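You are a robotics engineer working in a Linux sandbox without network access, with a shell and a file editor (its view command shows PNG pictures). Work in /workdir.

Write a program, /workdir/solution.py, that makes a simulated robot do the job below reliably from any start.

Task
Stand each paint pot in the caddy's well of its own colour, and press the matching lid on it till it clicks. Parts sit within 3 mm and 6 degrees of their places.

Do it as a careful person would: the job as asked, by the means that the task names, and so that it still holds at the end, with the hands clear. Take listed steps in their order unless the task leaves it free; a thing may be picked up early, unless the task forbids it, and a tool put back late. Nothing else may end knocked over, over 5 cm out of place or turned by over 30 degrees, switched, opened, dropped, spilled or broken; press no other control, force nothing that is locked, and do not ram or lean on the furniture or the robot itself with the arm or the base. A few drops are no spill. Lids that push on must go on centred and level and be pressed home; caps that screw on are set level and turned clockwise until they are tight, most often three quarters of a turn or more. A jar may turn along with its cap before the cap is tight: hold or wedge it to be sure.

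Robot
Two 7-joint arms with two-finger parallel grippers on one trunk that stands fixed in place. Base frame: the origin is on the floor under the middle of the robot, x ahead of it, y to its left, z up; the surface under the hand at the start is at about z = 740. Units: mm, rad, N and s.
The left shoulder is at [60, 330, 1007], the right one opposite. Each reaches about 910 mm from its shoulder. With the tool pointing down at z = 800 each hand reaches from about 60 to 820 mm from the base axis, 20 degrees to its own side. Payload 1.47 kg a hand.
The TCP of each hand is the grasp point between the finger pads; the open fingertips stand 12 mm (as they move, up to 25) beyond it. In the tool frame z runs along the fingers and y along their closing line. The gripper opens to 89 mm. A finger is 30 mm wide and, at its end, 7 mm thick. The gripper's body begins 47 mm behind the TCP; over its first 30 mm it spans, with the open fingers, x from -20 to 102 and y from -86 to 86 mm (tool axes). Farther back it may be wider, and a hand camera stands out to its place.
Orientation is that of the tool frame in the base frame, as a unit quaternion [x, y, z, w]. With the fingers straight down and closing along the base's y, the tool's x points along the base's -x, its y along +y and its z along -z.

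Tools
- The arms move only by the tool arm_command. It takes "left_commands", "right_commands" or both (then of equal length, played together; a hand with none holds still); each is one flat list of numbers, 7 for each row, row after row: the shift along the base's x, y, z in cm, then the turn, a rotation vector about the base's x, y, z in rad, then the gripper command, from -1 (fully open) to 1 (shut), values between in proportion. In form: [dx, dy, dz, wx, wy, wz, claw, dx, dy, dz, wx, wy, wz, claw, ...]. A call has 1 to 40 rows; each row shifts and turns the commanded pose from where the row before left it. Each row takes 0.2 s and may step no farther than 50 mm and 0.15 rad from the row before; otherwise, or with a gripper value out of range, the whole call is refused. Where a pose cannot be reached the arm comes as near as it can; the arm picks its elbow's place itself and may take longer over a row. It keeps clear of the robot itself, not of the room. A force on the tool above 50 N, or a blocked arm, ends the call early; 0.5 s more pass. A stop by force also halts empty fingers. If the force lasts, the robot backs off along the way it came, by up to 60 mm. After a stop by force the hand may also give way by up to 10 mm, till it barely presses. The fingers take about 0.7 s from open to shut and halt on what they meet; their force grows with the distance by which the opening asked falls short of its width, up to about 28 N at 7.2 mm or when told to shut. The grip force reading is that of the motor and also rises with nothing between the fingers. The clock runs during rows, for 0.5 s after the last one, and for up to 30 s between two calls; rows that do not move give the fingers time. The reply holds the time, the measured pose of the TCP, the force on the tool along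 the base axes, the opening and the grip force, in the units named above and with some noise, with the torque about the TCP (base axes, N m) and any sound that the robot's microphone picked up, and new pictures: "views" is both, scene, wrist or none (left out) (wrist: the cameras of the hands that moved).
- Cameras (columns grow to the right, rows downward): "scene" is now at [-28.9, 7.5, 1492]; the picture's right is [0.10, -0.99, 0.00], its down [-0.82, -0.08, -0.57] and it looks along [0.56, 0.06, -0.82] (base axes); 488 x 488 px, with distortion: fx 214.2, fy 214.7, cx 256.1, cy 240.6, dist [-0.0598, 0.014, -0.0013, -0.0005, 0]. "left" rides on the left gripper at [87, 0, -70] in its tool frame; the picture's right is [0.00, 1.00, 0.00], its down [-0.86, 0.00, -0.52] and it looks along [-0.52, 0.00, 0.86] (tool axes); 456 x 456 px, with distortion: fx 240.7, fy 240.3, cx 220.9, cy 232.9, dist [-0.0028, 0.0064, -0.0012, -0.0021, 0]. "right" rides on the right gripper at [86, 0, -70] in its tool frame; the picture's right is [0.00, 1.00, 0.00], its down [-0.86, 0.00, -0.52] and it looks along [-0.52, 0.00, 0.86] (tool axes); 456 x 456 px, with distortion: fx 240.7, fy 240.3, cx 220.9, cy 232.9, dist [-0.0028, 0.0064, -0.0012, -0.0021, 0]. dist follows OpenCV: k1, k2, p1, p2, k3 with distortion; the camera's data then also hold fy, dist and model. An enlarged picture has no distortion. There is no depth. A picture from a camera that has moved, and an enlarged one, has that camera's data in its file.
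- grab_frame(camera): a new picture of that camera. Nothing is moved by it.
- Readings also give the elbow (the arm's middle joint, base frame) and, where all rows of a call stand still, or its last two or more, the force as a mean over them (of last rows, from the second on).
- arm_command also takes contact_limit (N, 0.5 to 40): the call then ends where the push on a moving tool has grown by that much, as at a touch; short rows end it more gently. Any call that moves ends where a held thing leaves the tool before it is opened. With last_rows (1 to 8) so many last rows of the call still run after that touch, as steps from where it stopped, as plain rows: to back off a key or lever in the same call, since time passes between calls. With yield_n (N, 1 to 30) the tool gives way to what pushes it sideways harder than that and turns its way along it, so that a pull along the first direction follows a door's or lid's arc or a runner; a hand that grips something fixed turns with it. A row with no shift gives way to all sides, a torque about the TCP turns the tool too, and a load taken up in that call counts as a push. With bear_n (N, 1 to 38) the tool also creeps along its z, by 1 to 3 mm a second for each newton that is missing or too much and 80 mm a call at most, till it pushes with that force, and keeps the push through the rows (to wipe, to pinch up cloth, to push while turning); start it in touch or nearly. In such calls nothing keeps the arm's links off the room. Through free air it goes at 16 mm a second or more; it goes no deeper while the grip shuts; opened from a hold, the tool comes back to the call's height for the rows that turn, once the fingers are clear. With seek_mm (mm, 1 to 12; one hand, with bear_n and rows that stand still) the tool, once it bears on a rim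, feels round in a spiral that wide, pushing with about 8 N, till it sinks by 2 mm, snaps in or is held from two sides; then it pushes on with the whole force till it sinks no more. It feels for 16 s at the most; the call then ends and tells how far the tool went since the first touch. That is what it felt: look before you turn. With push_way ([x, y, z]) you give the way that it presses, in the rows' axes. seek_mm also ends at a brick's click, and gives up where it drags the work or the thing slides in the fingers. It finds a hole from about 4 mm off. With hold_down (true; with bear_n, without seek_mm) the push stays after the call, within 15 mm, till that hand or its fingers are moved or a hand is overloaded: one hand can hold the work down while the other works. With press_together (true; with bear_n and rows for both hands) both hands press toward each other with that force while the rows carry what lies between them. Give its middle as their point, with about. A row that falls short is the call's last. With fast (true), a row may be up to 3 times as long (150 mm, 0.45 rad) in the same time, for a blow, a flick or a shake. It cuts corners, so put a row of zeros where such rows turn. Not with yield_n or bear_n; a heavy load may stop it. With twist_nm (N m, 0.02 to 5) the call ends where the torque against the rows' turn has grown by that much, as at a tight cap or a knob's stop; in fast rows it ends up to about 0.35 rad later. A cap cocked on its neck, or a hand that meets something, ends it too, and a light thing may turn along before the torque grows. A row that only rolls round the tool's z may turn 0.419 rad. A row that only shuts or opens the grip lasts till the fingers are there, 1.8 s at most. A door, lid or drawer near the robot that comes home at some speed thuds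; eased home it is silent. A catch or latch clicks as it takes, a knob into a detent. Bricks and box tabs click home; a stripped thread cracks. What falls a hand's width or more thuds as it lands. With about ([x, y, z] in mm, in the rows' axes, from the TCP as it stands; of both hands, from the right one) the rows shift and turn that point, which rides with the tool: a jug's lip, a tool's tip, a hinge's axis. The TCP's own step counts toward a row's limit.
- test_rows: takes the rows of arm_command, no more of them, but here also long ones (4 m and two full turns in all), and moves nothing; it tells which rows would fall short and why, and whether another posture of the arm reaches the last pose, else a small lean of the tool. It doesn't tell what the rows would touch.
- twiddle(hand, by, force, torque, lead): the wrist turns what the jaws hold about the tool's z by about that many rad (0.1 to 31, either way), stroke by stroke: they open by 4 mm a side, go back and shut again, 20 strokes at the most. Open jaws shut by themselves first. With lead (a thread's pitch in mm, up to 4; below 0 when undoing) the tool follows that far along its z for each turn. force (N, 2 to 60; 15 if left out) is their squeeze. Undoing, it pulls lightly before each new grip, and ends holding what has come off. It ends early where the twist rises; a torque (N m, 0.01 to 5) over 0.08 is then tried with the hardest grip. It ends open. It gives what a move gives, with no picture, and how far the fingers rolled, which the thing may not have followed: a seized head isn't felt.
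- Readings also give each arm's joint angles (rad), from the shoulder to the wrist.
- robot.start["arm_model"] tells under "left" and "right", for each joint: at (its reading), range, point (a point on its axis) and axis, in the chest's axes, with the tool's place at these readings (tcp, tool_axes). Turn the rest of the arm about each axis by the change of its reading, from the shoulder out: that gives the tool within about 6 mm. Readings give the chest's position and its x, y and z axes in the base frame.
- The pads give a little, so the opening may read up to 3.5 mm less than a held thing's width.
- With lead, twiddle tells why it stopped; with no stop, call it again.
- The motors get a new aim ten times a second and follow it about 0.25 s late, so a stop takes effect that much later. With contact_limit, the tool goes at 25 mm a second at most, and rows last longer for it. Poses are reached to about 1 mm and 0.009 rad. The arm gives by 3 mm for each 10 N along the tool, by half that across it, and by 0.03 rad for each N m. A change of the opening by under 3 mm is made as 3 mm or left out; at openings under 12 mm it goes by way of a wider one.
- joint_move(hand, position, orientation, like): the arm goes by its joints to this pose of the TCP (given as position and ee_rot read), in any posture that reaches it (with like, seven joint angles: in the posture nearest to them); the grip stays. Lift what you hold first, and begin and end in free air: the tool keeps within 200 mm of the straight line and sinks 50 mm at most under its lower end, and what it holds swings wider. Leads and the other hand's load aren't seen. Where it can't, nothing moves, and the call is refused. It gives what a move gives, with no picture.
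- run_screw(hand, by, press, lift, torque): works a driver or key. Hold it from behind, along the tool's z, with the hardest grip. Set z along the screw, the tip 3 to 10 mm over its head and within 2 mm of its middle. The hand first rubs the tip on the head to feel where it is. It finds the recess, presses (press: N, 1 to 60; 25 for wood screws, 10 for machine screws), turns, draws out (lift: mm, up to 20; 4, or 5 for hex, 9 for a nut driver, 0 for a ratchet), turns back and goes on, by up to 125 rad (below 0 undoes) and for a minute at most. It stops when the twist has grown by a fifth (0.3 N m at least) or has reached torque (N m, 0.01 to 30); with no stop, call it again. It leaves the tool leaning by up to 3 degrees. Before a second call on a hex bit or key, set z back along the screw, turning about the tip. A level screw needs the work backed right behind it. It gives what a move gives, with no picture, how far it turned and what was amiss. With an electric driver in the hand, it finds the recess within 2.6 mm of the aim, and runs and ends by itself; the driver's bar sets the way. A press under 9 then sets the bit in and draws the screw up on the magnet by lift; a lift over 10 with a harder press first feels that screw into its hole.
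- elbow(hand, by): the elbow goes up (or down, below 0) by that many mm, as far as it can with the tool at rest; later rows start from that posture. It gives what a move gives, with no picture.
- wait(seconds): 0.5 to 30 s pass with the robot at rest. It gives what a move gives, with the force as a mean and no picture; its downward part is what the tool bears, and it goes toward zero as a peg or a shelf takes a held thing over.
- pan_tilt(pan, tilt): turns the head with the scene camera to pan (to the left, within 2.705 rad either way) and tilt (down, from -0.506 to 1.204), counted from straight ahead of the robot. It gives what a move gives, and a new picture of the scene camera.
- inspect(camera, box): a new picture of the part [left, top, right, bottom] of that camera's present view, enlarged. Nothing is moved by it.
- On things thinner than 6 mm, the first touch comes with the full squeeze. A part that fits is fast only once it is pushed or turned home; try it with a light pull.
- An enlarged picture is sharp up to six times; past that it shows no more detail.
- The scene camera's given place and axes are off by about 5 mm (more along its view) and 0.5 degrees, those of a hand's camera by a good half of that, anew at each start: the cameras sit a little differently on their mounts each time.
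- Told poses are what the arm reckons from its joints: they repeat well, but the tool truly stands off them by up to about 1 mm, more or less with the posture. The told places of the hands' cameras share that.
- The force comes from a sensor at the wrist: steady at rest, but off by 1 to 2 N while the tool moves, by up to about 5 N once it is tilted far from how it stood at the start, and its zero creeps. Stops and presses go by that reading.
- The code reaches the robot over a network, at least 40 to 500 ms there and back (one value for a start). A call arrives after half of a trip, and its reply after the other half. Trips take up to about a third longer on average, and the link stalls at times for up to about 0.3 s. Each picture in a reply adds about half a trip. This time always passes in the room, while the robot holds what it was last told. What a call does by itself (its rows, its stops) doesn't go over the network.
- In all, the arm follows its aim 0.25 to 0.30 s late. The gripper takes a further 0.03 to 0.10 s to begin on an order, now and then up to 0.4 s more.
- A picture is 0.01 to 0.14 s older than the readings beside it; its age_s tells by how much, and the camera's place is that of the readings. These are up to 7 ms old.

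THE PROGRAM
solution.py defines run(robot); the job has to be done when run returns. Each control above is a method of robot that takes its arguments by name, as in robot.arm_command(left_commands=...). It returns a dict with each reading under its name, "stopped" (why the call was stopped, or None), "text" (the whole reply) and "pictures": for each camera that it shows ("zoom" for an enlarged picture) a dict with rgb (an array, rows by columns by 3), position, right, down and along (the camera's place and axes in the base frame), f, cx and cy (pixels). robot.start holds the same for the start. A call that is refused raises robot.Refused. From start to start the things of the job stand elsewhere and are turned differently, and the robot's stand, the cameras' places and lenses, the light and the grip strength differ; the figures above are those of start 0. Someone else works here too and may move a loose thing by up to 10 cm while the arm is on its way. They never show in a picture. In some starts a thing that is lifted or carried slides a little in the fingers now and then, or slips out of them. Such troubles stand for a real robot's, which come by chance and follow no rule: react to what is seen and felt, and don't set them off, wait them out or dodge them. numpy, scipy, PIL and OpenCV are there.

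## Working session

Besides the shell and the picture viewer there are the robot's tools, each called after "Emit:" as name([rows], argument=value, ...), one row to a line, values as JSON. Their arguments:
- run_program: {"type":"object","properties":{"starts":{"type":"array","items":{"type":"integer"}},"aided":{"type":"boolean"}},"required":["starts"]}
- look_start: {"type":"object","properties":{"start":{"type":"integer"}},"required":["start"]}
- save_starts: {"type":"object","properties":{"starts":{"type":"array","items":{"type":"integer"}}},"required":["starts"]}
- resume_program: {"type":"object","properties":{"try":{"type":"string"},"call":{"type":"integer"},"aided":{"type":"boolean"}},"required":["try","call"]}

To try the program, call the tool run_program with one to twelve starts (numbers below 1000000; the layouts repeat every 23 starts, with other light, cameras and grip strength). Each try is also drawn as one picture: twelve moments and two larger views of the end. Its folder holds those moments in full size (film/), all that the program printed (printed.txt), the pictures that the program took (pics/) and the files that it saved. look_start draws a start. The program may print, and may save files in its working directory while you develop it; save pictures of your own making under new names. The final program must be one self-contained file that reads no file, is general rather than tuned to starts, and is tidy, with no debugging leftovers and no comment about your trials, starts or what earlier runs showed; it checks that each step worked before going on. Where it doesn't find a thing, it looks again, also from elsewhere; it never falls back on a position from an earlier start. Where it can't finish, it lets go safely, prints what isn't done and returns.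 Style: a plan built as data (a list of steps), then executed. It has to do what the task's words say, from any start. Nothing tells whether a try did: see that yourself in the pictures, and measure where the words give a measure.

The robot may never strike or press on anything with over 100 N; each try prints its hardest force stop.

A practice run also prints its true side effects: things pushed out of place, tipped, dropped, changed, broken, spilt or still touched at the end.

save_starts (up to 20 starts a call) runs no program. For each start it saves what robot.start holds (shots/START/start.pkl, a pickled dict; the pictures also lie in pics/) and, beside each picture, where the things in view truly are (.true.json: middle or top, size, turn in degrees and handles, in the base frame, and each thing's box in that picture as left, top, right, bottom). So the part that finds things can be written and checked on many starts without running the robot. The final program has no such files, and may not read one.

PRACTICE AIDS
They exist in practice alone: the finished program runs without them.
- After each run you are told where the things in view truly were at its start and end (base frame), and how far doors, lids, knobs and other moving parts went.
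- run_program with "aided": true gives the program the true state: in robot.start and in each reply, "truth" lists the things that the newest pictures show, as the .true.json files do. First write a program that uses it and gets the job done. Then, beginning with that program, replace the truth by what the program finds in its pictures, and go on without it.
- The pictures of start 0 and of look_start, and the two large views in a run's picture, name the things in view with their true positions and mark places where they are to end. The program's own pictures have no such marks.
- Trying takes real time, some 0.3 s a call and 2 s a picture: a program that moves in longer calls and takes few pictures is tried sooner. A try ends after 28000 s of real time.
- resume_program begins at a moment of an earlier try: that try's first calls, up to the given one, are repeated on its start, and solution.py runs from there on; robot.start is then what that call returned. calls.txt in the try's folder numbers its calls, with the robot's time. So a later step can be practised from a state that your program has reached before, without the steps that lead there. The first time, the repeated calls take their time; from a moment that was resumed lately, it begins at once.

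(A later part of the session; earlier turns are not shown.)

```bash
cd /workdir; cat src/a_head.py src/b_view.py src/c_part.py
```

```text
"""Stand six paint pots in the caddy's wells of their colours and press their lids on.

The head camera finds things roughly; a hand camera, trued on the caddy's rings, measures
them before each grasp and each placing.  Units: mm, rad, N; base frame unless said otherwise.
"""
from collections import Counter, namedtuple
from copy import copy
from functools import cache
from itertools import product

import cv2
import numpy as np
from scipy.ndimage import gaussian_filter
from scipy.optimize import least_squares
from scipy.spatial.transform import Rotation

UP = np.array([0.0, 0.0, 1.0])
DEG = np.pi / 180

# ----------------------------------------------------------------------------- the kit

TABLE = 740.0
WORK_AREA = (230, -640), (1000, 640)   # corners of the table top's part that is searched

# Middles of the wells in the caddy's own frame.
WELLS = {"red": (-111.4, -43.8), "orange": (-89.5, 17.9), "yellow": (-32.8, 43.8),
         "green": (32.8, 43.8), "blue": (89.5, 17.9), "purple": (111.4, -43.8)}
RING = 27.55           # outer radius of the painted ring round a well
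CADDY_TOP = TABLE + 26.0
CADDY_MARGIN = 34.0    # the caddy's edge runs this far outside the wells' middles

# Circles are (radius, height above the part's middle).  foot and head end the coloured body;
# rims are the edges of a pot's clear mouth and base, or a lid's groove and inner edge.
Shape = namedtuple("Shape", "radius height foot head rims")
SHAPES = {"pot": Shape(17.9, 38.0, (16.7, -17.5), (16.7, 12.6), [(16.5, 19.0), (17.7, 19.0), (17.6, -18.6)]),
          "lid": Shape(21.4, 12.0, (20.7, -6.3), (20.95, 5.35), [(18.0, 5.9), (18.5, -6.0)])}
SEAT_HEIGHT = {"pot": 5.0, "lid": 23.0}   # a placed part's middle above the caddy's top
ENTRY = {"pot": 14.0, "lid": 7.0}         # how far it slides into the well, or over the pot
GRIP_RISE = {"pot": 17.0, "lid": 2.0}     # the fingertips stay this far above its foot
RIGHTS_ITSELF = {"pot": 15, "lid": 58}    # let go at up to this slant (degrees), it comes upright
CONVINCING = {"pot": 0.7, "lid": 0.92}    # the least score of a sighting by the head
CLOSE_UP = {"pot": 0.65, "lid": 0.8}      # the same for a hand's camera
CLICK_FORCE = 46.0                        # the hardest press on a lid
CARRY_FLOOR = TABLE + 64.0                # hands and loads travel above this height

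Sighting = namedtuple("Sighting", "middle axis score")


class Part(namedtuple("Part", "colour kind")):
    def __str__(self):
        return f"the {self.colour} {self.kind}"

    @property
    def shape(self):
        return SHAPES[self.kind]

    @property
    def width(self):
        return 2 * self.shape.radius


ORDER = ["yellow", "orange", "red", "purple", "blue", "green"]   # as the leaflet has it
PARTS = [Part(colour, kind) for kind in SHAPES for colour in ORDER]

# Log chroma with the table top at zero: each paint as seen bare and through a pot's wall.
PAINTS = {"red": ((0.89, 0.60), (0.52, 0.26)), "orange": ((0.58, 1.02), (0.46, 0.46)),
          "yellow": ((0.25, 1.15), (0.235, 0.60)), "green": ((-0.29, 0.29), (-0.11, 0.14)),
          "blue": ((-0.25, -0.48), (-0.08, -0.28)), "purple": ((0.39, -0.29), (0.26, -0.14))}
BACKGROUNDS = {"table": (0.0, 0.0), "wood": (0.27, 0.43), "grey": (0.17, 0.11)}
TABLE_TINT = (-0.17, -0.10)   # the table top's own log chroma under white light


def unit(v):
    return v / np.maximum(np.linalg.norm(v, axis=-1, keepdims=True), 1e-9)


def heading(angle):
    return np.stack([np.cos(angle), np.sin(angle), 0 * angle], -1)


def spin(angle):
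    return Rotation.from_rotvec(angle * UP).as_matrix()


class Caddy(namedtuple("Caddy", "x y yaw")):
    """Where the caddy stands: its middle and its turn."""

    def place(self, local):
        """Points of the caddy's top face in the base frame."""
        return np.asarray(local) @ spin(self.yaw)[:, :2].T + (self.x, self.y, CADDY_TOP)

    def well(self, colour):
        return self.place(WELLS[colour])

    def distance(self, points):
        """How far points lie outside the caddy's outline, seen from above (below 0: inside)."""
        local = (np.asarray(points)[..., :2] - self[:2]) @ spin(self.yaw)[:2, :2]
        normals = heading(np.arange(36) * 10 * DEG)[:, :2]
        extent = (np.array(list(WELLS.values())) @ normals.T).max(0) + CADDY_MARGIN
        return (local @ normals.T - extent).max(-1)


# ----------------------------------------------------------------------------- pictures

def sample(image, pixels):
    """Values of an image at pixel positions; zero outside it."""
    flat = np.asarray(pixels, np.float32).reshape(-1, 2)
    rows = np.resize(flat, (len(flat) // 512 + 1, 512, 2))
    values = cv2.remap(image, rows, None, cv2.INTER_LINEAR)
    return values.reshape((-1,) + image.shape[2:])[:len(flat)].reshape(
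        np.shape(pixels)[:-1] + image.shape[2:])


def chroma_of(rgb):
    r, g, b = np.moveaxis(np.log(rgb + 12), -1, 0)
    return np.stack([(r - g) / 2 ** 0.5, (r + g - 2 * b) / 6 ** 0.5], -1).astype(np.float32)


def table_tint(picture):
    """The log chroma that the table top has in this camera and this light."""
    rgb = cv2.blur(picture["rgb"].astype(np.float32), (5, 5))[::3, ::3]
    chroma = chroma_of(rgb[rgb.max(-1) > 60])
    tint = np.array(TABLE_TINT)
    for reach in (0.13, 0.1, 0.06):
        near = chroma[np.linalg.norm((chroma - tint) * (1.5, 1), axis=1) < reach]
        if len(near) > 100:
            tint = np.median(near, axis=0)
    return tint


class View:
    """A picture with its camera.  mount (shift and turn, camera axes) corrects the told pose."""

    def __init__(self, picture, tint, mount=np.zeros(6), blur=0.8):
        self.picture = picture
        self.set_mount(mount)
        self.rgb = cv2.GaussianBlur(picture["rgb"].astype(np.float32), (0, 0), blur)
        self.size = self.rgb.shape[1]
        self.chroma = chroma_of(self.rgb) - np.float32(tint)
        self.open = np.ones(self.rgb.shape[:2], np.float32)   # 0 where blanked out
        self.masks = self.classify()
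        dx, dy = (cv2.Sobel(self.rgb, -1, *order) / 8 for order in ((1, 0), (0, 1)))
        self.edges = np.dstack([(dx * dx - dy * dy).sum(-1), 2 * (dx * dy).sum(-1)])

    def set_mount(self, mount):
        axes = np.array([self.picture[k] for k in ("right", "down", "along")], float)
        self.eye = self.picture["position"] + mount[:3] @ axes
        self.axes = Rotation.from_rotvec(mount[3:]).as_matrix() @ axes

    def classify(self):
        """For each paint and background, the pixels that are nearest to it in colour."""
        gaps = {}
        for name, (bare, veiled) in PAINTS.items():
            span = np.float32(bare) - np.float32(veiled)
            rel = self.chroma - np.float32(veiled)
            part = np.clip(rel @ span / (span @ span), 0, 1.6)
            gaps[name] = np.linalg.norm(rel - part[..., None] * span, axis=-1)
        for name, chroma in BACKGROUNDS.items():
            gaps[name] = np.linalg.norm(self.chroma - np.float32(chroma), axis=-1)
        nearest = np.argmin(list(gaps.values()), axis=0)
        nearest[self.rgb.max(-1) < 25] = -1
        return {name: cv2.GaussianBlur(np.float32(nearest == k), (0, 0), 0.8)
                for k, name in enumerate(gaps)}

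    def project(self, points):
        cam = self.picture
        local = (points - self.eye) @ self.axes.T
        depth = np.maximum(local[..., 2], 1.0)
        x, y = local[..., 0] / depth, local[..., 1] / depth
        if "dist" in cam:
            k1, k2, p1, p2, k3 = cam["dist"]
            rr = np.minimum(x * x + y * y, 4.0)
            gain = 1 + rr * (k1 + rr * (k2 + rr * k3))
            x, y = (x * gain + 2 * p1 * x * y + p2 * (rr + 2 * x * x),
                    y * gain + 2 * p2 * x * y + p1 * (rr + 2 * y * y))
        pixels = np.stack([cam["f"] * x + cam["cx"], cam.get("fy", cam["f"]) * y + cam["cy"]], -1)
        return np.clip(pixels, -5000, 5000)

    def box_round(self, pixel, half):
        middle = np.clip(pixel, half, self.size - half)
        return np.r_[middle - half, middle + half].astype(int).tolist()

    def without(self, bodies):
        """This view, with what lies behind convex bodies (given by their corners) blanked out."""
        view = copy(self)
        view.open = self.open.copy()
        for corners in bodies:
            hull = cv2.convexHull(self.project(corners).round().astype(np.int32))
            cv2.fillConvexPoly(view.open, hull, 0.0)
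        return view


def plane_grid(low, high, height, step):
    xs, ys = (np.arange(a, b, step) for a, b in zip(low, high))
    return np.stack(np.meshgrid(xs, ys, [height], indexing="ij"), -1)[:, :, 0]


def seen_from_above(views, grid, name):
    """Where the views show this paint or background, laid out on a level grid."""
    pixels = [view.project(grid) for view in views]
    return np.max([sample(v.masks[name] * v.open, p) for v, p in zip(views, pixels)], 0)


# ----------------------------------------------------------------------------- finding the caddy

def spot_caddy(views, low, high):
    """Best match of the six rings with the caddy's middle within a box of the table."""
    step, edge = 3.0, 44
    grid = plane_grid(np.subtract(low, edge * step), np.add(high, edge * step), CADDY_TOP, step)
    rows, columns = np.subtract(grid.shape[:2], 2 * edge)
    radius = np.hypot(*np.meshgrid(*[np.arange(-12, 13) * step] * 2))

    def matched(name, inner, outer):
        band = np.float32((radius > inner) & (radius < outer))
        return cv2.filter2D(seen_from_above(views, grid, name), -1, band / band.sum())

    surround = np.minimum(matched("wood", RING + 1, CADDY_MARGIN) * 3, 1)
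    rings = {colour: matched(colour, 20, RING) * surround for colour in WELLS}
    matches = []
    for yaw in np.arange(180) * 2 * DEG:
        total = 0
        for colour, ring in rings.items():
            i, j = edge + np.round(spin(yaw)[:2, :2] @ WELLS[colour] / step).astype(int)
            total = total + ring[i:i + rows, j:j + columns]
        i, j = np.unravel_index(total.argmax(), total.shape)
        matches.append((total[i, j], Caddy(*grid[i + edge, j + edge, :2], yaw)))
    return max(matches)[1]


def ring_edges(view, caddy, window):
    """Rings' outer edges near where this caddy has them: (points on the caddy, pixels, normals)."""
    outward = heading(np.arange(72) * 5 * DEG)[:, :2]
    offsets = np.linspace(-window, window, int(8 * window) + 1)
    found = []
    for colour, middle in WELLS.items():
        local = middle + RING * outward
        here = view.project(caddy.place(local))
        normal = unit(np.roll(here, -1, 0) - np.roll(here, 1, 0)) @ [[0, 1], [-1, 0]]
        rays = local[:, None] + offsets[:, None] * outward[:, None]
        inner, outer = (view.project(caddy.place(rays + gap * outward[:, None]))
                        for gap in (-0.8, 0.8))
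        toward = np.subtract(PAINTS[colour][0], BACKGROUNDS["wood"])
        rise = (sample(view.chroma, inner) - sample(view.chroma, outer)) @ toward / (toward @ toward)
        rise *= sample(view.open, inner) * sample(view.open, outer) > 0.99
        peak = rise.argmax(1)
        weight = np.maximum(rise - 0.6 * rise.max(1, keepdims=True), 0) + 1e-9
        weight *= abs(offsets - offsets[peak][:, None]) < 1.5
        offset = weight @ offsets / weight.sum(1)
        edge = view.project(caddy.place(local + offset[:, None] * outward))
        within, beyond = (view.project(caddy.place(local + (offset[:, None] + gap) * outward))
                          for gap in (-2, 2))
        good = ((rise.max(1) > 0.15) & (abs(offsets[peak]) < window - 0.3)
                & (sample(view.masks[colour], within) > 0.3) & (sample(view.masks["wood"], beyond) > 0.3))
        found.append(np.hstack([local, edge, normal])[good])
    return np.hsplit(np.vstack(found), 3)


def fit_caddy(views, caddy, true_mount=False):
    """Fit the rings' edges, and with true_mount the camera's mount as well.

    Returns the caddy, the mount and the number of edge points that agree with both.
    """
    start = np.r_[caddy, np.zeros(6 if true_mount else 0)]
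    spread = np.array([8, 8, 0.03, 3, 3, 3, 0.006, 0.006, 0.006])[:len(start)]

    def misses(x, edges):
        rows = []
        for view, (local, pixels, normals) in zip(views, edges):
            if true_mount:
                view.set_mount(x[3:])
            rows.append(((view.project(Caddy(*x[:3]).place(local)) - pixels) * normals).sum(1))
        return np.concatenate(rows)

    x = start
    for window in (8, 4, 2, 2):
        edges = [ring_edges(view, Caddy(*x[:3]), window) for view in views]
        x = least_squares(lambda x: np.r_[misses(x, edges), 0.5 * (x - start) / spread], x,
                          loss="soft_l1", f_scale=window / 6, x_scale=spread).x
        agree = int((abs(misses(x, edges)) < 1.0).sum())
    return Caddy(*x[:3]), x[3:], agree



# ----------------------------------------------------------------------------- finding pots and lids

def contours(eye, shape, middle, axis):
    """The lines that a part shows in a batch of poses: (points, is outline, is seen) for each."""
    toward = eye - middle
    rise = (toward * axis).sum(-1)
    front = toward - rise[:, None] * axis
    limit = np.arccos(shape.radius / np.maximum(np.linalg.norm(front, axis=-1), shape.radius + 0.1))
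    front = unit(front + 1e-7)
    side = np.cross(axis, front)

    def on_wall(radius, height, angle):
        return (middle[:, None] + np.atleast_1d(height)[:, None] * axis[:, None]
                + radius * (np.cos(angle)[..., None] * front[:, None]
                            + np.sin(angle)[..., None] * side[:, None]))

    steps = np.linspace(-1, 1, 21)
    near, far = limit[:, None] * steps, np.pi + (np.pi - limit[:, None]) * steps
    always = np.ones(len(middle), bool)
    heights = np.linspace(shape.foot[1], shape.head[1], 8)
    lines = [(on_wall(shape.radius, heights, sign * limit[:, None]), always, always)
             for sign in (-1, 1)]
    for end, facing in ((shape.foot, rise < shape.foot[1]), (shape.head, rise > shape.head[1])):
        lines += [(on_wall(*end, near), ~facing, always), (on_wall(*end, far), facing, facing)]
    for radius, height in shape.rims:
        facing = (rise - height) * height > 0
        lines += [(on_wall(radius, height, near), ~always, facing | (radius > shape.head[0] - 1)),
                  (on_wall(radius, height, far), ~always, facing)]
    return lines


def match(view, part, middle, axis):
    """How well a view shows the part in each pose: (edges on its lines, its colour inside alone)."""
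    mask = view.masks[part.colour]
    starts, ends, outline, seen = [], [], [], []
    for points, is_outline, is_seen in contours(view.eye, part.shape, middle, axis):
        pixels = view.project(points)
        starts.append(pixels[:, :-1])
        ends.append(pixels[:, 1:])
        outline.append(np.repeat(is_outline[:, None], points.shape[1] - 1, 1))
        seen.append(np.repeat(is_seen[:, None], points.shape[1] - 1, 1))
    starts, ends, outline, seen = (np.hstack(a) for a in (starts, ends, outline, seen))
    here, length = (starts + ends) / 2, np.linalg.norm(ends - starts, axis=-1) * seen
    normal = unit(ends - starts) @ [[0, 1], [-1, 0]]
    normal *= np.sign(((here - view.project(middle)[:, None]) * normal).sum(-1, keepdims=True))
    weight = length * sample(view.open, here)

    edges = sample(view.edges, here)
    across = (edges[..., 0] * (normal[..., 0] ** 2 - normal[..., 1] ** 2)
              + edges[..., 1] * 2 * normal[..., 0] * normal[..., 1])
    strength = np.sign(across) * (1 - 6 / (np.sqrt(abs(across)) + 6))
    gap = normal * (2.5 * view.picture["f"] / np.linalg.norm(middle - view.eye, axis=-1))[:, None, None]
    contrast = sample(mask, here - gap) - sample(mask, here + gap)

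    def mean(values, among):
        total = np.maximum((weight * among).sum(1), 0.6 * (length * among).sum(1))
        return (values * weight * among).sum(1) / np.maximum(total, 1e-6)

    return mean(strength, seen), mean(contrast, outline)


def fit_part(views, part, pose_of, spread, colour_weight=0.5, pull=0.0, effort=1.0):
    """Search pose_of(parameters) round zero for the pose that the views show best."""
    rng = np.random.default_rng(0)
    count = int(effort * 30 * len(spread) ** 2)
    best, cover = np.zeros(len(spread)), np.diag(np.square(spread))
    for _ in range(4 + int(effort * 2 * len(spread))):
        tried = np.vstack([best, rng.multivariate_normal(best, cover, count)])
        middles, axes = pose_of(tried)
        edge, colour = np.mean([match(view, part, middles, axes) for view in views], 0)
        score = edge + colour_weight * colour
        order = np.argsort(pull * np.linalg.norm(tried / spread, axis=1) - score)
        elite = tried[order[:count // 12]]
        best = elite[0]
        cover = 0.15 * cover + 0.85 * (elite - best).T @ (elite - best) / len(elite)
    return Sighting(middles[order[0]], axes[order[0]], score[order[0]])


def standing_near(middle):
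    return lambda x: (middle + np.pad(x, ((0, 0), (0, 1))), np.tile(UP, (len(x), 1)))


def gripped_near(middle, axis, tool):
    """Poses that the flat pads allow: shifted, and turned about the closing line."""
    def pose_of(x):
        return middle + x[:, :3] @ tool.T, Rotation.from_rotvec(x[:, 3:] * tool[:, 1]).apply(axis)
    return pose_of


def lying_near(middle, axis):
    across = np.linalg.svd([axis])[2][1:]
    return lambda x: (middle + x[:, :3], unit(axis + x[:, 3:] @ across))


def thickest_paint(views, colour, spot):
    """The point near a spot that shows the most of a colour round it in all views at once."""
    grid = np.array([plane_grid(spot[:2] - 48, spot[:2] + 48, TABLE + height, 3.0)
                     for height in range(6, 72, 3)])
    shown = [sample(view.masks[colour] * (0.2 + view.open), view.project(grid)) for view in views]
    paint = gaussian_filter(np.mean(shown, 0) ** 3, 3, mode="constant")
    return grid[np.unravel_index(paint.argmax(), paint.shape)]


def hollowness(view, seen):
    """Evidence that a lid's axis points to its hollow end, where the inner wall shows another shade."""
    toward = unit(view.eye - seen.middle)
    cosine = toward @ seen.axis
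    sine, out = np.sqrt(1.001 - cosine ** 2), seen.axis * np.sign(cosine)
    away, angles = unit(out * abs(cosine) - toward), np.linspace(-0.7, 0.7, 15)[:, None]
    arc = np.cos(angles) * away + np.sin(angles) * np.cross(out, away)
    width = 9.5 * sine / max(abs(cosine), 0.35)
    rim, wall, floor = (np.log(sample(view.rgb, view.project(seen.middle + 6 * out + radius * arc)).sum(-1) + 9)
                        for radius in (19.7, min(18.3 - 0.55 * width, 15.7), 13.3 - width))
    return (min(np.median(abs(wall - rim) + abs(wall - floor)), 0.8) - 0.3) * cosine * sine


def fit_stray(views, part, middle):
    """The ways in which a part may lie near this point."""
    axes = [heading(azimuth * DEG) * np.sin(slant * DEG) + UP * np.cos(slant * DEG)
            for slant, count in ((0, 1), (45, 6), (90, 10), (135, 6), (180, 1))
            for azimuth in np.arange(count) * 360 / count]

    def refined(middle, axis, shift, turn, effort):
        return fit_part(views, part, lying_near(middle, axis), [shift] * 3 + [turn] * 2, effort=effort)

    rough = sorted((refined(middle, axis, 5, 0.2, 0.25) for axis in axes), key=lambda seen: -seen.score)
    seen = max((refined(*seen[:2], 2, 0.1, 0.5) for seen in rough[:4]), key=lambda seen: seen.score)
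    flipped = refined(seen.middle + (part.shape.foot[1] + part.shape.head[1]) * seen.axis, -seen.axis, 1, 0.05, 0.5)
    if part.kind == "pot":
        return [seen, flipped]
    return [flipped if sum(hollowness(view, seen) for view in views) > 0 else seen]


def paint_map(views, colour, height):
    """A level grid over the table, and how much of a colour the views show round its points."""
    grid = plane_grid(*WORK_AREA, height, 3.0)
    return grid, cv2.GaussianBlur(seen_from_above(views, grid, colour), (0, 0), 3)


def peaks(values, least):
    return (values == cv2.dilate(values, np.ones((11, 11)))) & (values > least)


def patches(views, colour, height, backdrop):
    """Middles of the part-sized patches of a colour that have some table top round them."""
    grid, paint = paint_map(views, colour, height)
    table = cv2.GaussianBlur(seen_from_above(views, grid, "table"), (0, 0), 8)
    return grid[peaks(paint, 0.4) & (table > 0.08) & (backdrop < 0.4)]


def most_central(views, point):
    return min(views, key=lambda view: abs(view.project(point) - view.size / 2).max())


def hull_of(part, middle, axis=UP, margin=1.5):
    """Corners of a body that holds the part."""
    shape = part.shape
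    across = np.linalg.svd([axis])[2][1:]
    circle = (shape.radius + margin) * heading(np.arange(16) * np.pi / 8)[:, :2] @ across
    return np.vstack([middle + circle + end * (shape.height / 2 + margin) * axis for end in (-1, 1)])
```

```bash
cd /workdir; cat src/d_hand.py src/e_arm.py src/f_room.py
```

```text
# ----------------------------------------------------------------------------- the hand's shape

CAMERA = np.array([87.0, 0.0, -70.0])        # the hand's camera in the tool frame
CAMERA_AXIS = np.array([-0.52, 0.0, 0.86])


def reach_of_fingers(width):
    """How far the fingertips stand beyond the TCP at this opening."""
    return np.interp(width, [0, 18, 31, 44.5, 53, 61, 75, 89],
                     [24.3, 25.2, 24.8, 23.7, 22.5, 21.0, 17.5, 12.3])


def hand_bodies(width):
    """Corners of convex bodies, in the tool frame, that hold the camera, wrist, palm and fingers."""
    tip, half = reach_of_fingers(width), width / 2

    def plate(z, x, y):
        return [(a, b, z) for a in x for b in y]

    bodies = [plate(-65, (70, 110), (-25, 25)) + plate(-105, (70, 110), (-25, 25)),
              plate(-82, (-60, 72), (-50, 50)) + plate(-150, (-60, 72), (-50, 50)),
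              plate(-47, (-25, 37), (-50, 50)) + plate(-82, (-25, 37), (-50, 50))]
    for side in (-1, 1):
        def section(back, across, thick):
            return plate(tip - back, (-across, across), (side * half, side * (half + thick)))
        bodies += [section(0, 15, 7) + section(9, 15, 13) + section(42, 15, 14),
                   section(42, 17, 18) + section(72, 19, 48)]
    return [np.array(body, float) for body in bodies]


@cache
def hand_corners(width):
    return np.vstack(hand_bodies(width))


@cache
def hand_points(width):
    """Points spread over the hand, in the tool frame."""
    points = np.vstack([(share * body[:, None] + (1 - share) * body).reshape(-1, 3)
                        for body in hand_bodies(width) for share in (0.25, 0.5)])
    return points[np.unique(np.round(points / 8), axis=0, return_index=True)[1]]

# ----------------------------------------------------------------------------- the arms

REST_JOINTS = [-0.5, -0.5, 0.0, 2.6, 0.0, 1.1, -0.5]


class Setback(Exception):
    """A step didn't go as planned and has to be begun again."""


class Pose(namedtuple("Pose", "position tool")):
    """The TCP and the tool's axes (columns)."""

    def shifted(self, shift):
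        return Pose(self.position + shift, self.tool)

    def raised(self, rise):
        return self.shifted(rise * UP)

    def place(self, local):
        return local @ self.tool.T + self.position

    def local(self, points):
        return (points - self.position) @ self.tool

    def sees(self, point):
        """Whether the point lies well within the picture of the hand's camera."""
        return unit(self.local(point) - CAMERA) @ CAMERA_AXIS > np.cos(35 * DEG)

    def is_above(self, other):
        """Whether the tool stands over another pose, turned much the same."""
        return (np.linalg.norm((self.position - other.position)[:2]) < 20
                and self.tool[:, 1] @ other.tool[:, 1] > np.cos(20 * DEG))


def lean(azimuth, tilt):
    """Tool axes: camera on the side of azimuth, fingers tilted that way from straight down."""
    return Rotation.from_euler("ZYX", [azimuth, -tilt, np.pi]).as_matrix()


def upward(tilt):
    """The base's z in the axes of a tool that is tilted so."""
    return np.stack([np.sin(tilt), 0 * tilt, -np.cos(tilt)], -1)


class Hold(namedtuple("Hold", "middle axis")):
    """A part's middle and axis in the tool frame."""

    @classmethod
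    def planned(cls, part, tilt):
        """The grip on an upright part with the fingers tilted so."""
        crossing = np.array([-np.clip(0.4 * tilt / DEG, -11, 11), 0, reach_of_fingers(part.width)])
        rise = GRIP_RISE[part.kind] + (15 - abs(crossing[0])) * abs(np.sin(tilt))
        return cls(crossing + (part.shape.height / 2 - rise) * upward(tilt), upward(tilt))

    def overlap(self, part):
        """The length of the part's wall that lies well within the pads."""
        wall = self.middle + np.arange(0.5 - part.shape.height / 2, part.shape.height / 2)[:, None] * self.axis
        return np.sum((abs(wall[:, 0]) < 14) & (wall[:, 2] < reach_of_fingers(part.width) - 1))

    def landing(self, part):
        """How to let the part go so that it comes upright, or a pot that can't on its side.

        Returns the cost, the tool's tilt and the height of the part's middle above the table.
        """
        tilts = np.arange(-65, 63, 2.5) * DEG
        ups = upward(tilts).T
        height = -(hull_of(part, 0, self.axis, 0) @ ups).min(0)
        fall = np.maximum(1.5 - ((hand_corners(part.width + 8) - self.middle) @ ups).min(0) - height, 0)
        slant = np.arccos(np.clip(self.axis @ ups, -1, 1)) / DEG
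        cost = slant / 10 + np.maximum(slant - RIGHTS_ITSELF[part.kind], 0)
        if part.kind == "pot":
            cost = np.minimum(cost, 15 + abs(slant - 90)) + fall
        return min(zip(cost + fall / 3, tilts, height + fall))

    @property
    def tilt(self):
        """The tool's tilt at which the part is upright."""
        return np.arctan2(self.axis[0], -self.axis[2])

    def pose(self, middle, azimuth, tilt=None):
        """The tool's pose with the part's middle there; unless a tilt is given, the part is upright."""
        tool = lean(azimuth, self.tilt if tilt is None else tilt)
        return Pose(middle - tool @ self.middle, tool)


class Arm:
    def __init__(self, robot, side):
        self.robot, self.side, self.reply = robot, side, robot.start
        self.shoulder = np.add(robot.start["chest position"], robot.start["arm_model"][side]["point"][0])
        self.opening = 89.0
        self.tint, self.mount = None, np.zeros(6)
        self.load = None       # (part, hold) while the hand holds something
        self.resting = False
        self.clicks = 0
        self.bumps = []        # poses at which something was in the way

    def reading(self, name):
        return np.array(self.reply[f"{self.side}_{name}"], float)

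    @property
    def pose(self):
        return Pose(self.reading("position"), Rotation.from_quat(self.reading("ee_rot")).as_matrix())

    @property
    def rest(self):
        return Pose(self.shoulder * (1, 1.45, 1) + (270, 0, -57), lean(0, 0))

    def facing(self, point):
        return np.arctan2(point[1] - self.shoulder[1], point[0] - self.shoulder[0])

    def angles(self, pose):
        """A pose's azimuth, counted so that the wrist stays within its range, and its tilt."""
        facing = self.facing(pose.position)
        across = spin(-facing) @ pose.tool[:, 1]
        return np.array([facing + np.arctan2(across[0], -across[1]),
                         np.arctan2(pose.tool[2, 0], -pose.tool[2, 2])])

    def reaches(self, pose):
        """Whether the wrist stays well inside the arm's range."""
        along = pose.tool[:, 2]
        span = self.shoulder - (pose.position - 247 * along)
        axial = span @ along
        return 230 < np.hypot(axial, np.linalg.norm(span - axial * along) - 76) < 625

    def rows_through(self, poses, step, turn_step):
        rows, last = [], self.pose
        for pose in poses:
            shift = pose.position - last.position
            turn = Rotation.from_matrix(pose.tool @ last.tool.T).as_rotvec()
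            count = int(max(np.linalg.norm(shift) / step, np.linalg.norm(turn) / turn_step)) + 1
            rows += [[*shift / count / 10, *turn / count, 1 - 2 * self.opening / 89]] * count
            last = pose
        return rows

    def can_go(self, *poses):
        """Whether the arm gets through these poses from its present posture."""
        commands = {f"{self.side}_commands": np.ravel(self.rows_through(poses, 400, 1)).tolist()}
        return "every row is in reach" in self.robot.test_rows(**commands)["text"]

    def move(self, *poses, opening=None, step=45.0, still=0, **options):
        """Go through the poses in straight lines; tells whether no stop ended the move early."""
        self.opening = self.opening if opening is None else opening
        rows = self.rows_through(poses, step, 0.14)
        rows += [[0] * 6 + [1 - 2 * self.opening / 89]] * max(still, not rows)
        for first in range(0, len(rows), 40):
            commands = {f"{self.side}_commands": np.ravel(rows[first:first + 40]).tolist()}
            self.reply = self.robot.arm_command(**commands, **options)
            self.resting = False
            self.clicks += any(sound in self.reply["text"] for sound in ("heard: snap", "heard: click"))
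            if self.load and self.reading("width") < self.load[0].width - 8:
                part, self.load = self.load[0], None
                raise Setback(f"{part} slipped out of the fingers")
            if self.reply["stopped"]:
                return False
        return True

    def go(self, *poses, **options):
        """Move through free air, and make sure of getting there."""
        for _ in range(4):
            if not self.move(*poses, **options):
                raise Setback(f"the {self.side} arm was stopped: {self.reply['stopped']}")
            poses = poses[-1:]
            if np.linalg.norm(self.pose.position - poses[0].position) < 3:
                return
        raise Setback(f"the {self.side} arm fell short of its aim")

    def descend(self, pose):
        """Go down among the things on the table, ready to stop at a touch."""
        self.move(pose, step=5, contact_limit=5)
        if self.pose.position[2] > pose.position[2] + 3.5:
            self.bumps.append(self.pose)
            raise Setback(f"something is in the way of the {self.side} hand")

    def settle(self):
        """Take up the resting posture."""
        if (abs(self.reading("joint angles") - REST_JOINTS).max() > 0.6
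                or np.linalg.norm(self.pose.position - self.rest.position) > 20):
            self.reply = self.robot.joint_move(
                hand=self.side, position=self.rest.position.tolist(), like=REST_JOINTS,
                orientation=Rotation.from_matrix(self.rest.tool).as_quat().tolist())
        self.resting = True

    def rise(self, floor=CARRY_FLOOR):
        """Go straight up till the hand and its load are above a height."""
        lack = floor - self.pose.place(self.points())[:, 2].min()
        if lack > 1:
            self.go(self.pose.raised(lack), step=15)

    def points(self):
        """Points on the hand and its load, in the tool frame."""
        if self.load:
            part, hold = self.load
            return np.vstack([hand_points(part.width), hull_of(part, *hold, 0)])
        return hand_points(self.opening)

    def view_of(self, picture, blur=0.8):
        if self.tint is None:
            self.tint = table_tint(picture)
        body = [self.pose.place(corners) for corners in hand_bodies(self.reading("width"))[2:]]
        return View(picture, self.tint, self.mount, blur).without(body)

    def look(self):
        """A picture from the hand's camera, taken at rest."""
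        self.move(still=2, views="wrist")
        return self.view_of(self.reply["pictures"][self.side])

    def enlarge(self, view, point):
        """The surroundings of a point in the present view, enlarged."""
        reply = self.robot.inspect(camera=self.side, box=view.box_round(view.project(point), 80))
        return self.view_of(reply["pictures"]["zoom"], blur=1.5)

    def check_hold(self, view):
        """Measure anew how the load lies in the fingers."""
        part, hold = self.load
        middle, axis = self.pose.place(hold.middle), self.pose.tool @ hold.axis
        seen = fit_part([self.enlarge(view, middle)], part, gripped_near(middle, axis, self.pose.tool),
                        [3, 1, 3, 0.04], 0.2, pull=0.01)
        self.load = part, Hold(self.pose.local(seen.middle), seen.axis @ self.pose.tool)
        return self.load[1]

    def grip(self, part, seen, grasp):
        """Go down to the grasp and shut the fingers on the part."""
        self.descend(grasp)
        opening = self.opening
        self.move(opening=0)
        if not -3.5 < self.reading("width") - part.width < 2:
            self.move(opening=opening)
            raise Setback(f"the fingers missed {part}")
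        flat = (1, 0, 1)
        self.load = part, Hold(self.pose.local(seen.middle) * flat, unit(seen.axis @ self.pose.tool * flat))

    def lower(self, home, entry=0.0):
        """Let the load down to a pose, feeling for the way in if it sticks; tells how far it fell short."""
        self.move(home.raised(-6 if entry else -1), step=2.5, contact_limit=5)
        if entry and entry / 2 < self.pose.position[2] - home.position[2] < entry + 4:
            self.move(still=3, bear_n=8, seek_mm=3, push_way=[0, 0, -1])
        return self.pose.position[2] - home.position[2]

    def release(self):
        part, self.load = self.load[0], None
        self.move(opening=part.width + 8)
        self.rise()

    def press(self, most):
        """Press down, harder step by step up to a force, till something clicks; tells whether it did."""
        clicks, start, pushed = self.clicks, self.pose, np.zeros(3)
        for _ in range(16):
            force = self.reading("contact_force")
            if self.clicks > clicks or force[2] > most:
                break
            step = 0.4 * np.array([force[0], force[1], -min(most + 3 - force[2], 12)])
            pushed += step
            if not self.move(self.pose.shifted(step), still=2):
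                break
        self.move(self.pose.shifted(-pushed))
        self.go(start.raised(25), step=15)
        return self.clicks > clicks


# ----------------------------------------------------------------------------- what stands where

class Room:
    """The caddy, the parts and whatever else takes up space on the table."""

    LOW, HIGH, STEP = (150, -800), (1150, 800), 4.0

    def __init__(self):
        self.caddy = None
        self.loose = {}       # parts that lie about, with how they were last seen
        self.seated = set()   # parts that are in their places
        self.clutter = []     # (height, map of the distance to other things that are so high)
        self.backdrop = dict.fromkeys(ORDER, 0.0)    # maps of where other things show each colour
        self.misses = {part: [] for part in PARTS}   # where each part was looked for in vain

    def seat(self, part, caddy=None):
        """Where the part's middle belongs."""
        return (caddy or self.caddy).well(part.colour) + SEAT_HEIGHT[part.kind] * UP

    def is_home(self, part, seen):
        return np.linalg.norm(seen.middle - self.seat(part)) < 3.5 and seen.axis[2] > np.cos(8 * DEG)

    def is_possible(self, part, seen):
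        """Whether a sighting keeps out of the caddy's wood and the table."""
        end = seen.middle - np.sign(seen.axis[2]) * (part.shape.height / 2 - 3) * seen.axis
        if self.caddy.distance(end) > -4:
            return end[2] > TABLE
        in_well = any(np.linalg.norm((self.caddy.well(colour) - end)[:2]) < 15 for colour in WELLS)
        return end[2] > CADDY_TOP - ENTRY["pot"] * (in_well and part.kind == "pot")

    def known_hulls(self, colours=ORDER):
        hulls = {part: hull_of(part, seen.middle, seen.axis, 4) for part, seen in self.loose.items()}
        hulls.update({part: hull_of(part, self.seat(part), UP, 4) for part in self.seated})
        return [hull for part, hull in hulls.items() if part.colour in colours]

    def refit(self, views, caddy):
        """The caddy fitted to what the seated parts leave of its rings, and how much of them agrees."""
        for _ in range(2):
            hulls = [hull_of(part, self.seat(part, caddy)) for part in self.seated]
            caddy, _, agree = fit_caddy([view.without(hulls) for view in views], caddy)
        return caddy, agree

    def find_caddy(self, views):
        """Search the table for the caddy."""
        caddy, agree = self.refit(views, spot_caddy(views, (300, -400), (900, 400)))
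        if agree < 100:
            raise Setback("the caddy isn't to be seen")
        self.caddy = caddy

    def follow_caddy(self, views):
        """Measure the caddy anew from close by; tells whether it is still about where it was."""
        caddy, agree = self.refit(views, self.caddy)
        if agree < 25 or max(np.linalg.norm(caddy.well(c) - self.caddy.well(c)) for c in WELLS) > 8:
            return False
        self.caddy = caddy
        return True

    def find_parts(self, views):
        """Find the parts that stand on the table."""
        self.loose = {}
        for part in PARTS:
            if part not in self.seated:
                spots = patches(views, part.colour, TABLE + part.shape.height / 2, self.backdrop[part.colour])
                seen = [fit_part([most_central(views, spot)], part, standing_near(spot), [8, 8])
                        for spot in spots if self.caddy.distance(spot) > 0]
                best = max(seen, key=lambda sighting: sighting.score, default=None)
                if best and best.score > CONVINCING[part.kind]:
                    self.loose[part] = best

    def unexplained(self, views, colour):
        """The views without the caddy's ring and the known parts of a colour."""
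        ring = self.caddy.well(colour) + (RING + 2) * heading(np.arange(16) * np.pi / 8)
        return [view.without(self.known_hulls([colour]) + [ring]) for view in views]

    def map_backdrop(self, views):
        for colour in ORDER:
            if all(Part(colour, kind) in self.loose for kind in SHAPES):
                paint = paint_map(self.unexplained(views, colour), colour, TABLE + 15)[1]
                self.backdrop[colour] = cv2.dilate(paint, np.ones((9, 9)))

    def likely_spots(self, views, part, near):
        """Where a part may lie that was lost near a point, the likeliest first."""
        grid, paint = paint_map(self.unexplained(views, part.colour), part.colour, TABLE + 15)
        news = paint - 0.8 * self.backdrop[part.colour]
        found = peaks(news, 0.12)
        spots = [*zip(news[found], grid[found]), (0.3, self.seat(part))]

        def doubt(strength, spot):
            misses = sum(np.linalg.norm((spot - miss)[:2]) < 30 for miss in self.misses[part])
            return np.linalg.norm(spot - near) / 1000 + 0.3 * misses - strength

        return [spot for _, spot in sorted(spots, key=lambda pair: doubt(*pair))]

    def map_clutter(self, views):
        """Chart the other things.  Broad ones count as boards that lean back, like the leaflet."""
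        outline = np.vstack([middle + 48 * heading(np.arange(12) * np.pi / 6)[:, :2]
                             for middle in WELLS.values()])
        block = np.vstack([self.caddy.place(outline) - depth * UP for depth in (0, CADDY_TOP - TABLE)])
        views = [view.without([block] + self.known_hulls()) for view in views]
        grid = plane_grid(self.LOW, self.HIGH, TABLE, self.STEP)
        shown = np.max([sample(view.open, view.project(grid)) for view in views], 0) > 0
        bare = seen_from_above(views, grid, "table") > 0.3

        def solid(mask, width):
            return cv2.morphologyEx(np.uint8(mask), cv2.MORPH_OPEN, np.ones((width, width)))

        def distance(mask):
            outside, inside = (cv2.distanceTransform(m, cv2.DIST_L2, 5) for m in (1 - mask, mask))
            return self.STEP * (outside - inside)

        borders = cv2.findContours(solid(bare, 5), cv2.RETR_EXTERNAL, cv2.CHAIN_APPROX_SIMPLE)[0]
        corners = cv2.boxPoints(cv2.minAreaRect(max(borders, key=cv2.contourArea)))
        table_top = cv2.fillConvexPoly(np.zeros(bare.shape, np.uint8), np.int32(corners), 1)
        taken = solid(~bare & shown & table_top, 3)
        tall = solid(cv2.blur(np.float32(taken), (7, 7)) > 0.5, 20)
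        self.clutter = [(TABLE + 25, distance(taken))]
        for height in range(25, 250, 30):
            cells = int(height / self.STEP)
            layer = np.pad(tall, ((cells // 2, 0), (0, 0)))[:len(tall)]
            layer = cv2.dilate(layer, np.ones((1, cells // 8 * 2 + 1)))
            self.clutter.append((TABLE + height + 30, distance(layer)))

    def gaps(self, points, ignore=None):
        """How far each point is from the things on the table."""
        flat, height = points[:, :2], points[:, 2]
        gaps = [np.maximum(self.caddy.distance(points), height - CADDY_TOP)]
        stands = {part: (self.seat(part), UP) for part in self.seated}
        stands.update({part: seen[:2] for part, seen in self.loose.items()})
        for part, (middle, axis) in stands.items():
            if part != ignore:
                hull = hull_of(part, middle, axis, 0)
                radius = np.linalg.norm((hull - middle)[:, :2], axis=1).max()
                gaps.append(np.maximum(np.linalg.norm(flat - middle[:2], axis=1) - radius,
                                       height - hull[:, 2].max()))
        cells = (np.clip(flat, self.LOW, np.subtract(self.HIGH, 8)) - self.LOW)[:, ::-1] / self.STEP
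        gaps += [np.maximum(sample(distance, cells), height - top) for top, distance in self.clutter]
        return np.min(gaps, 0)

    def tightness(self, pose, opening, ignore):
        """The cost of bringing the hand down to a pose so near to other things."""
        points = pose.place(hand_points(opening))
        return max(7 - self.gaps(np.vstack([points, points + 60 * UP]), ignore).min(), 0) ** 2 / 4

    def way_out(self, middle):
        """A small shift that takes a part from under the rims of the lids beside it."""
        aways = [(middle - self.seat(part)) * (1, 1, 0) for part in self.seated if part.kind == "lid"]
        return UP + sum(6 * unit(away) for away in aways if np.linalg.norm(away) < 46)

    def free_spots(self, near):
        """Points of the table top in easy reach, those with room round them and near a point first."""
        grid = plane_grid((400, -420), (660, 440), TABLE, 20.0).reshape(-1, 3)
        merit = np.minimum(self.gaps(grid), 110) - 0.1 * np.linalg.norm(grid - near, axis=1)
        return grid[np.argsort(-merit)]
```

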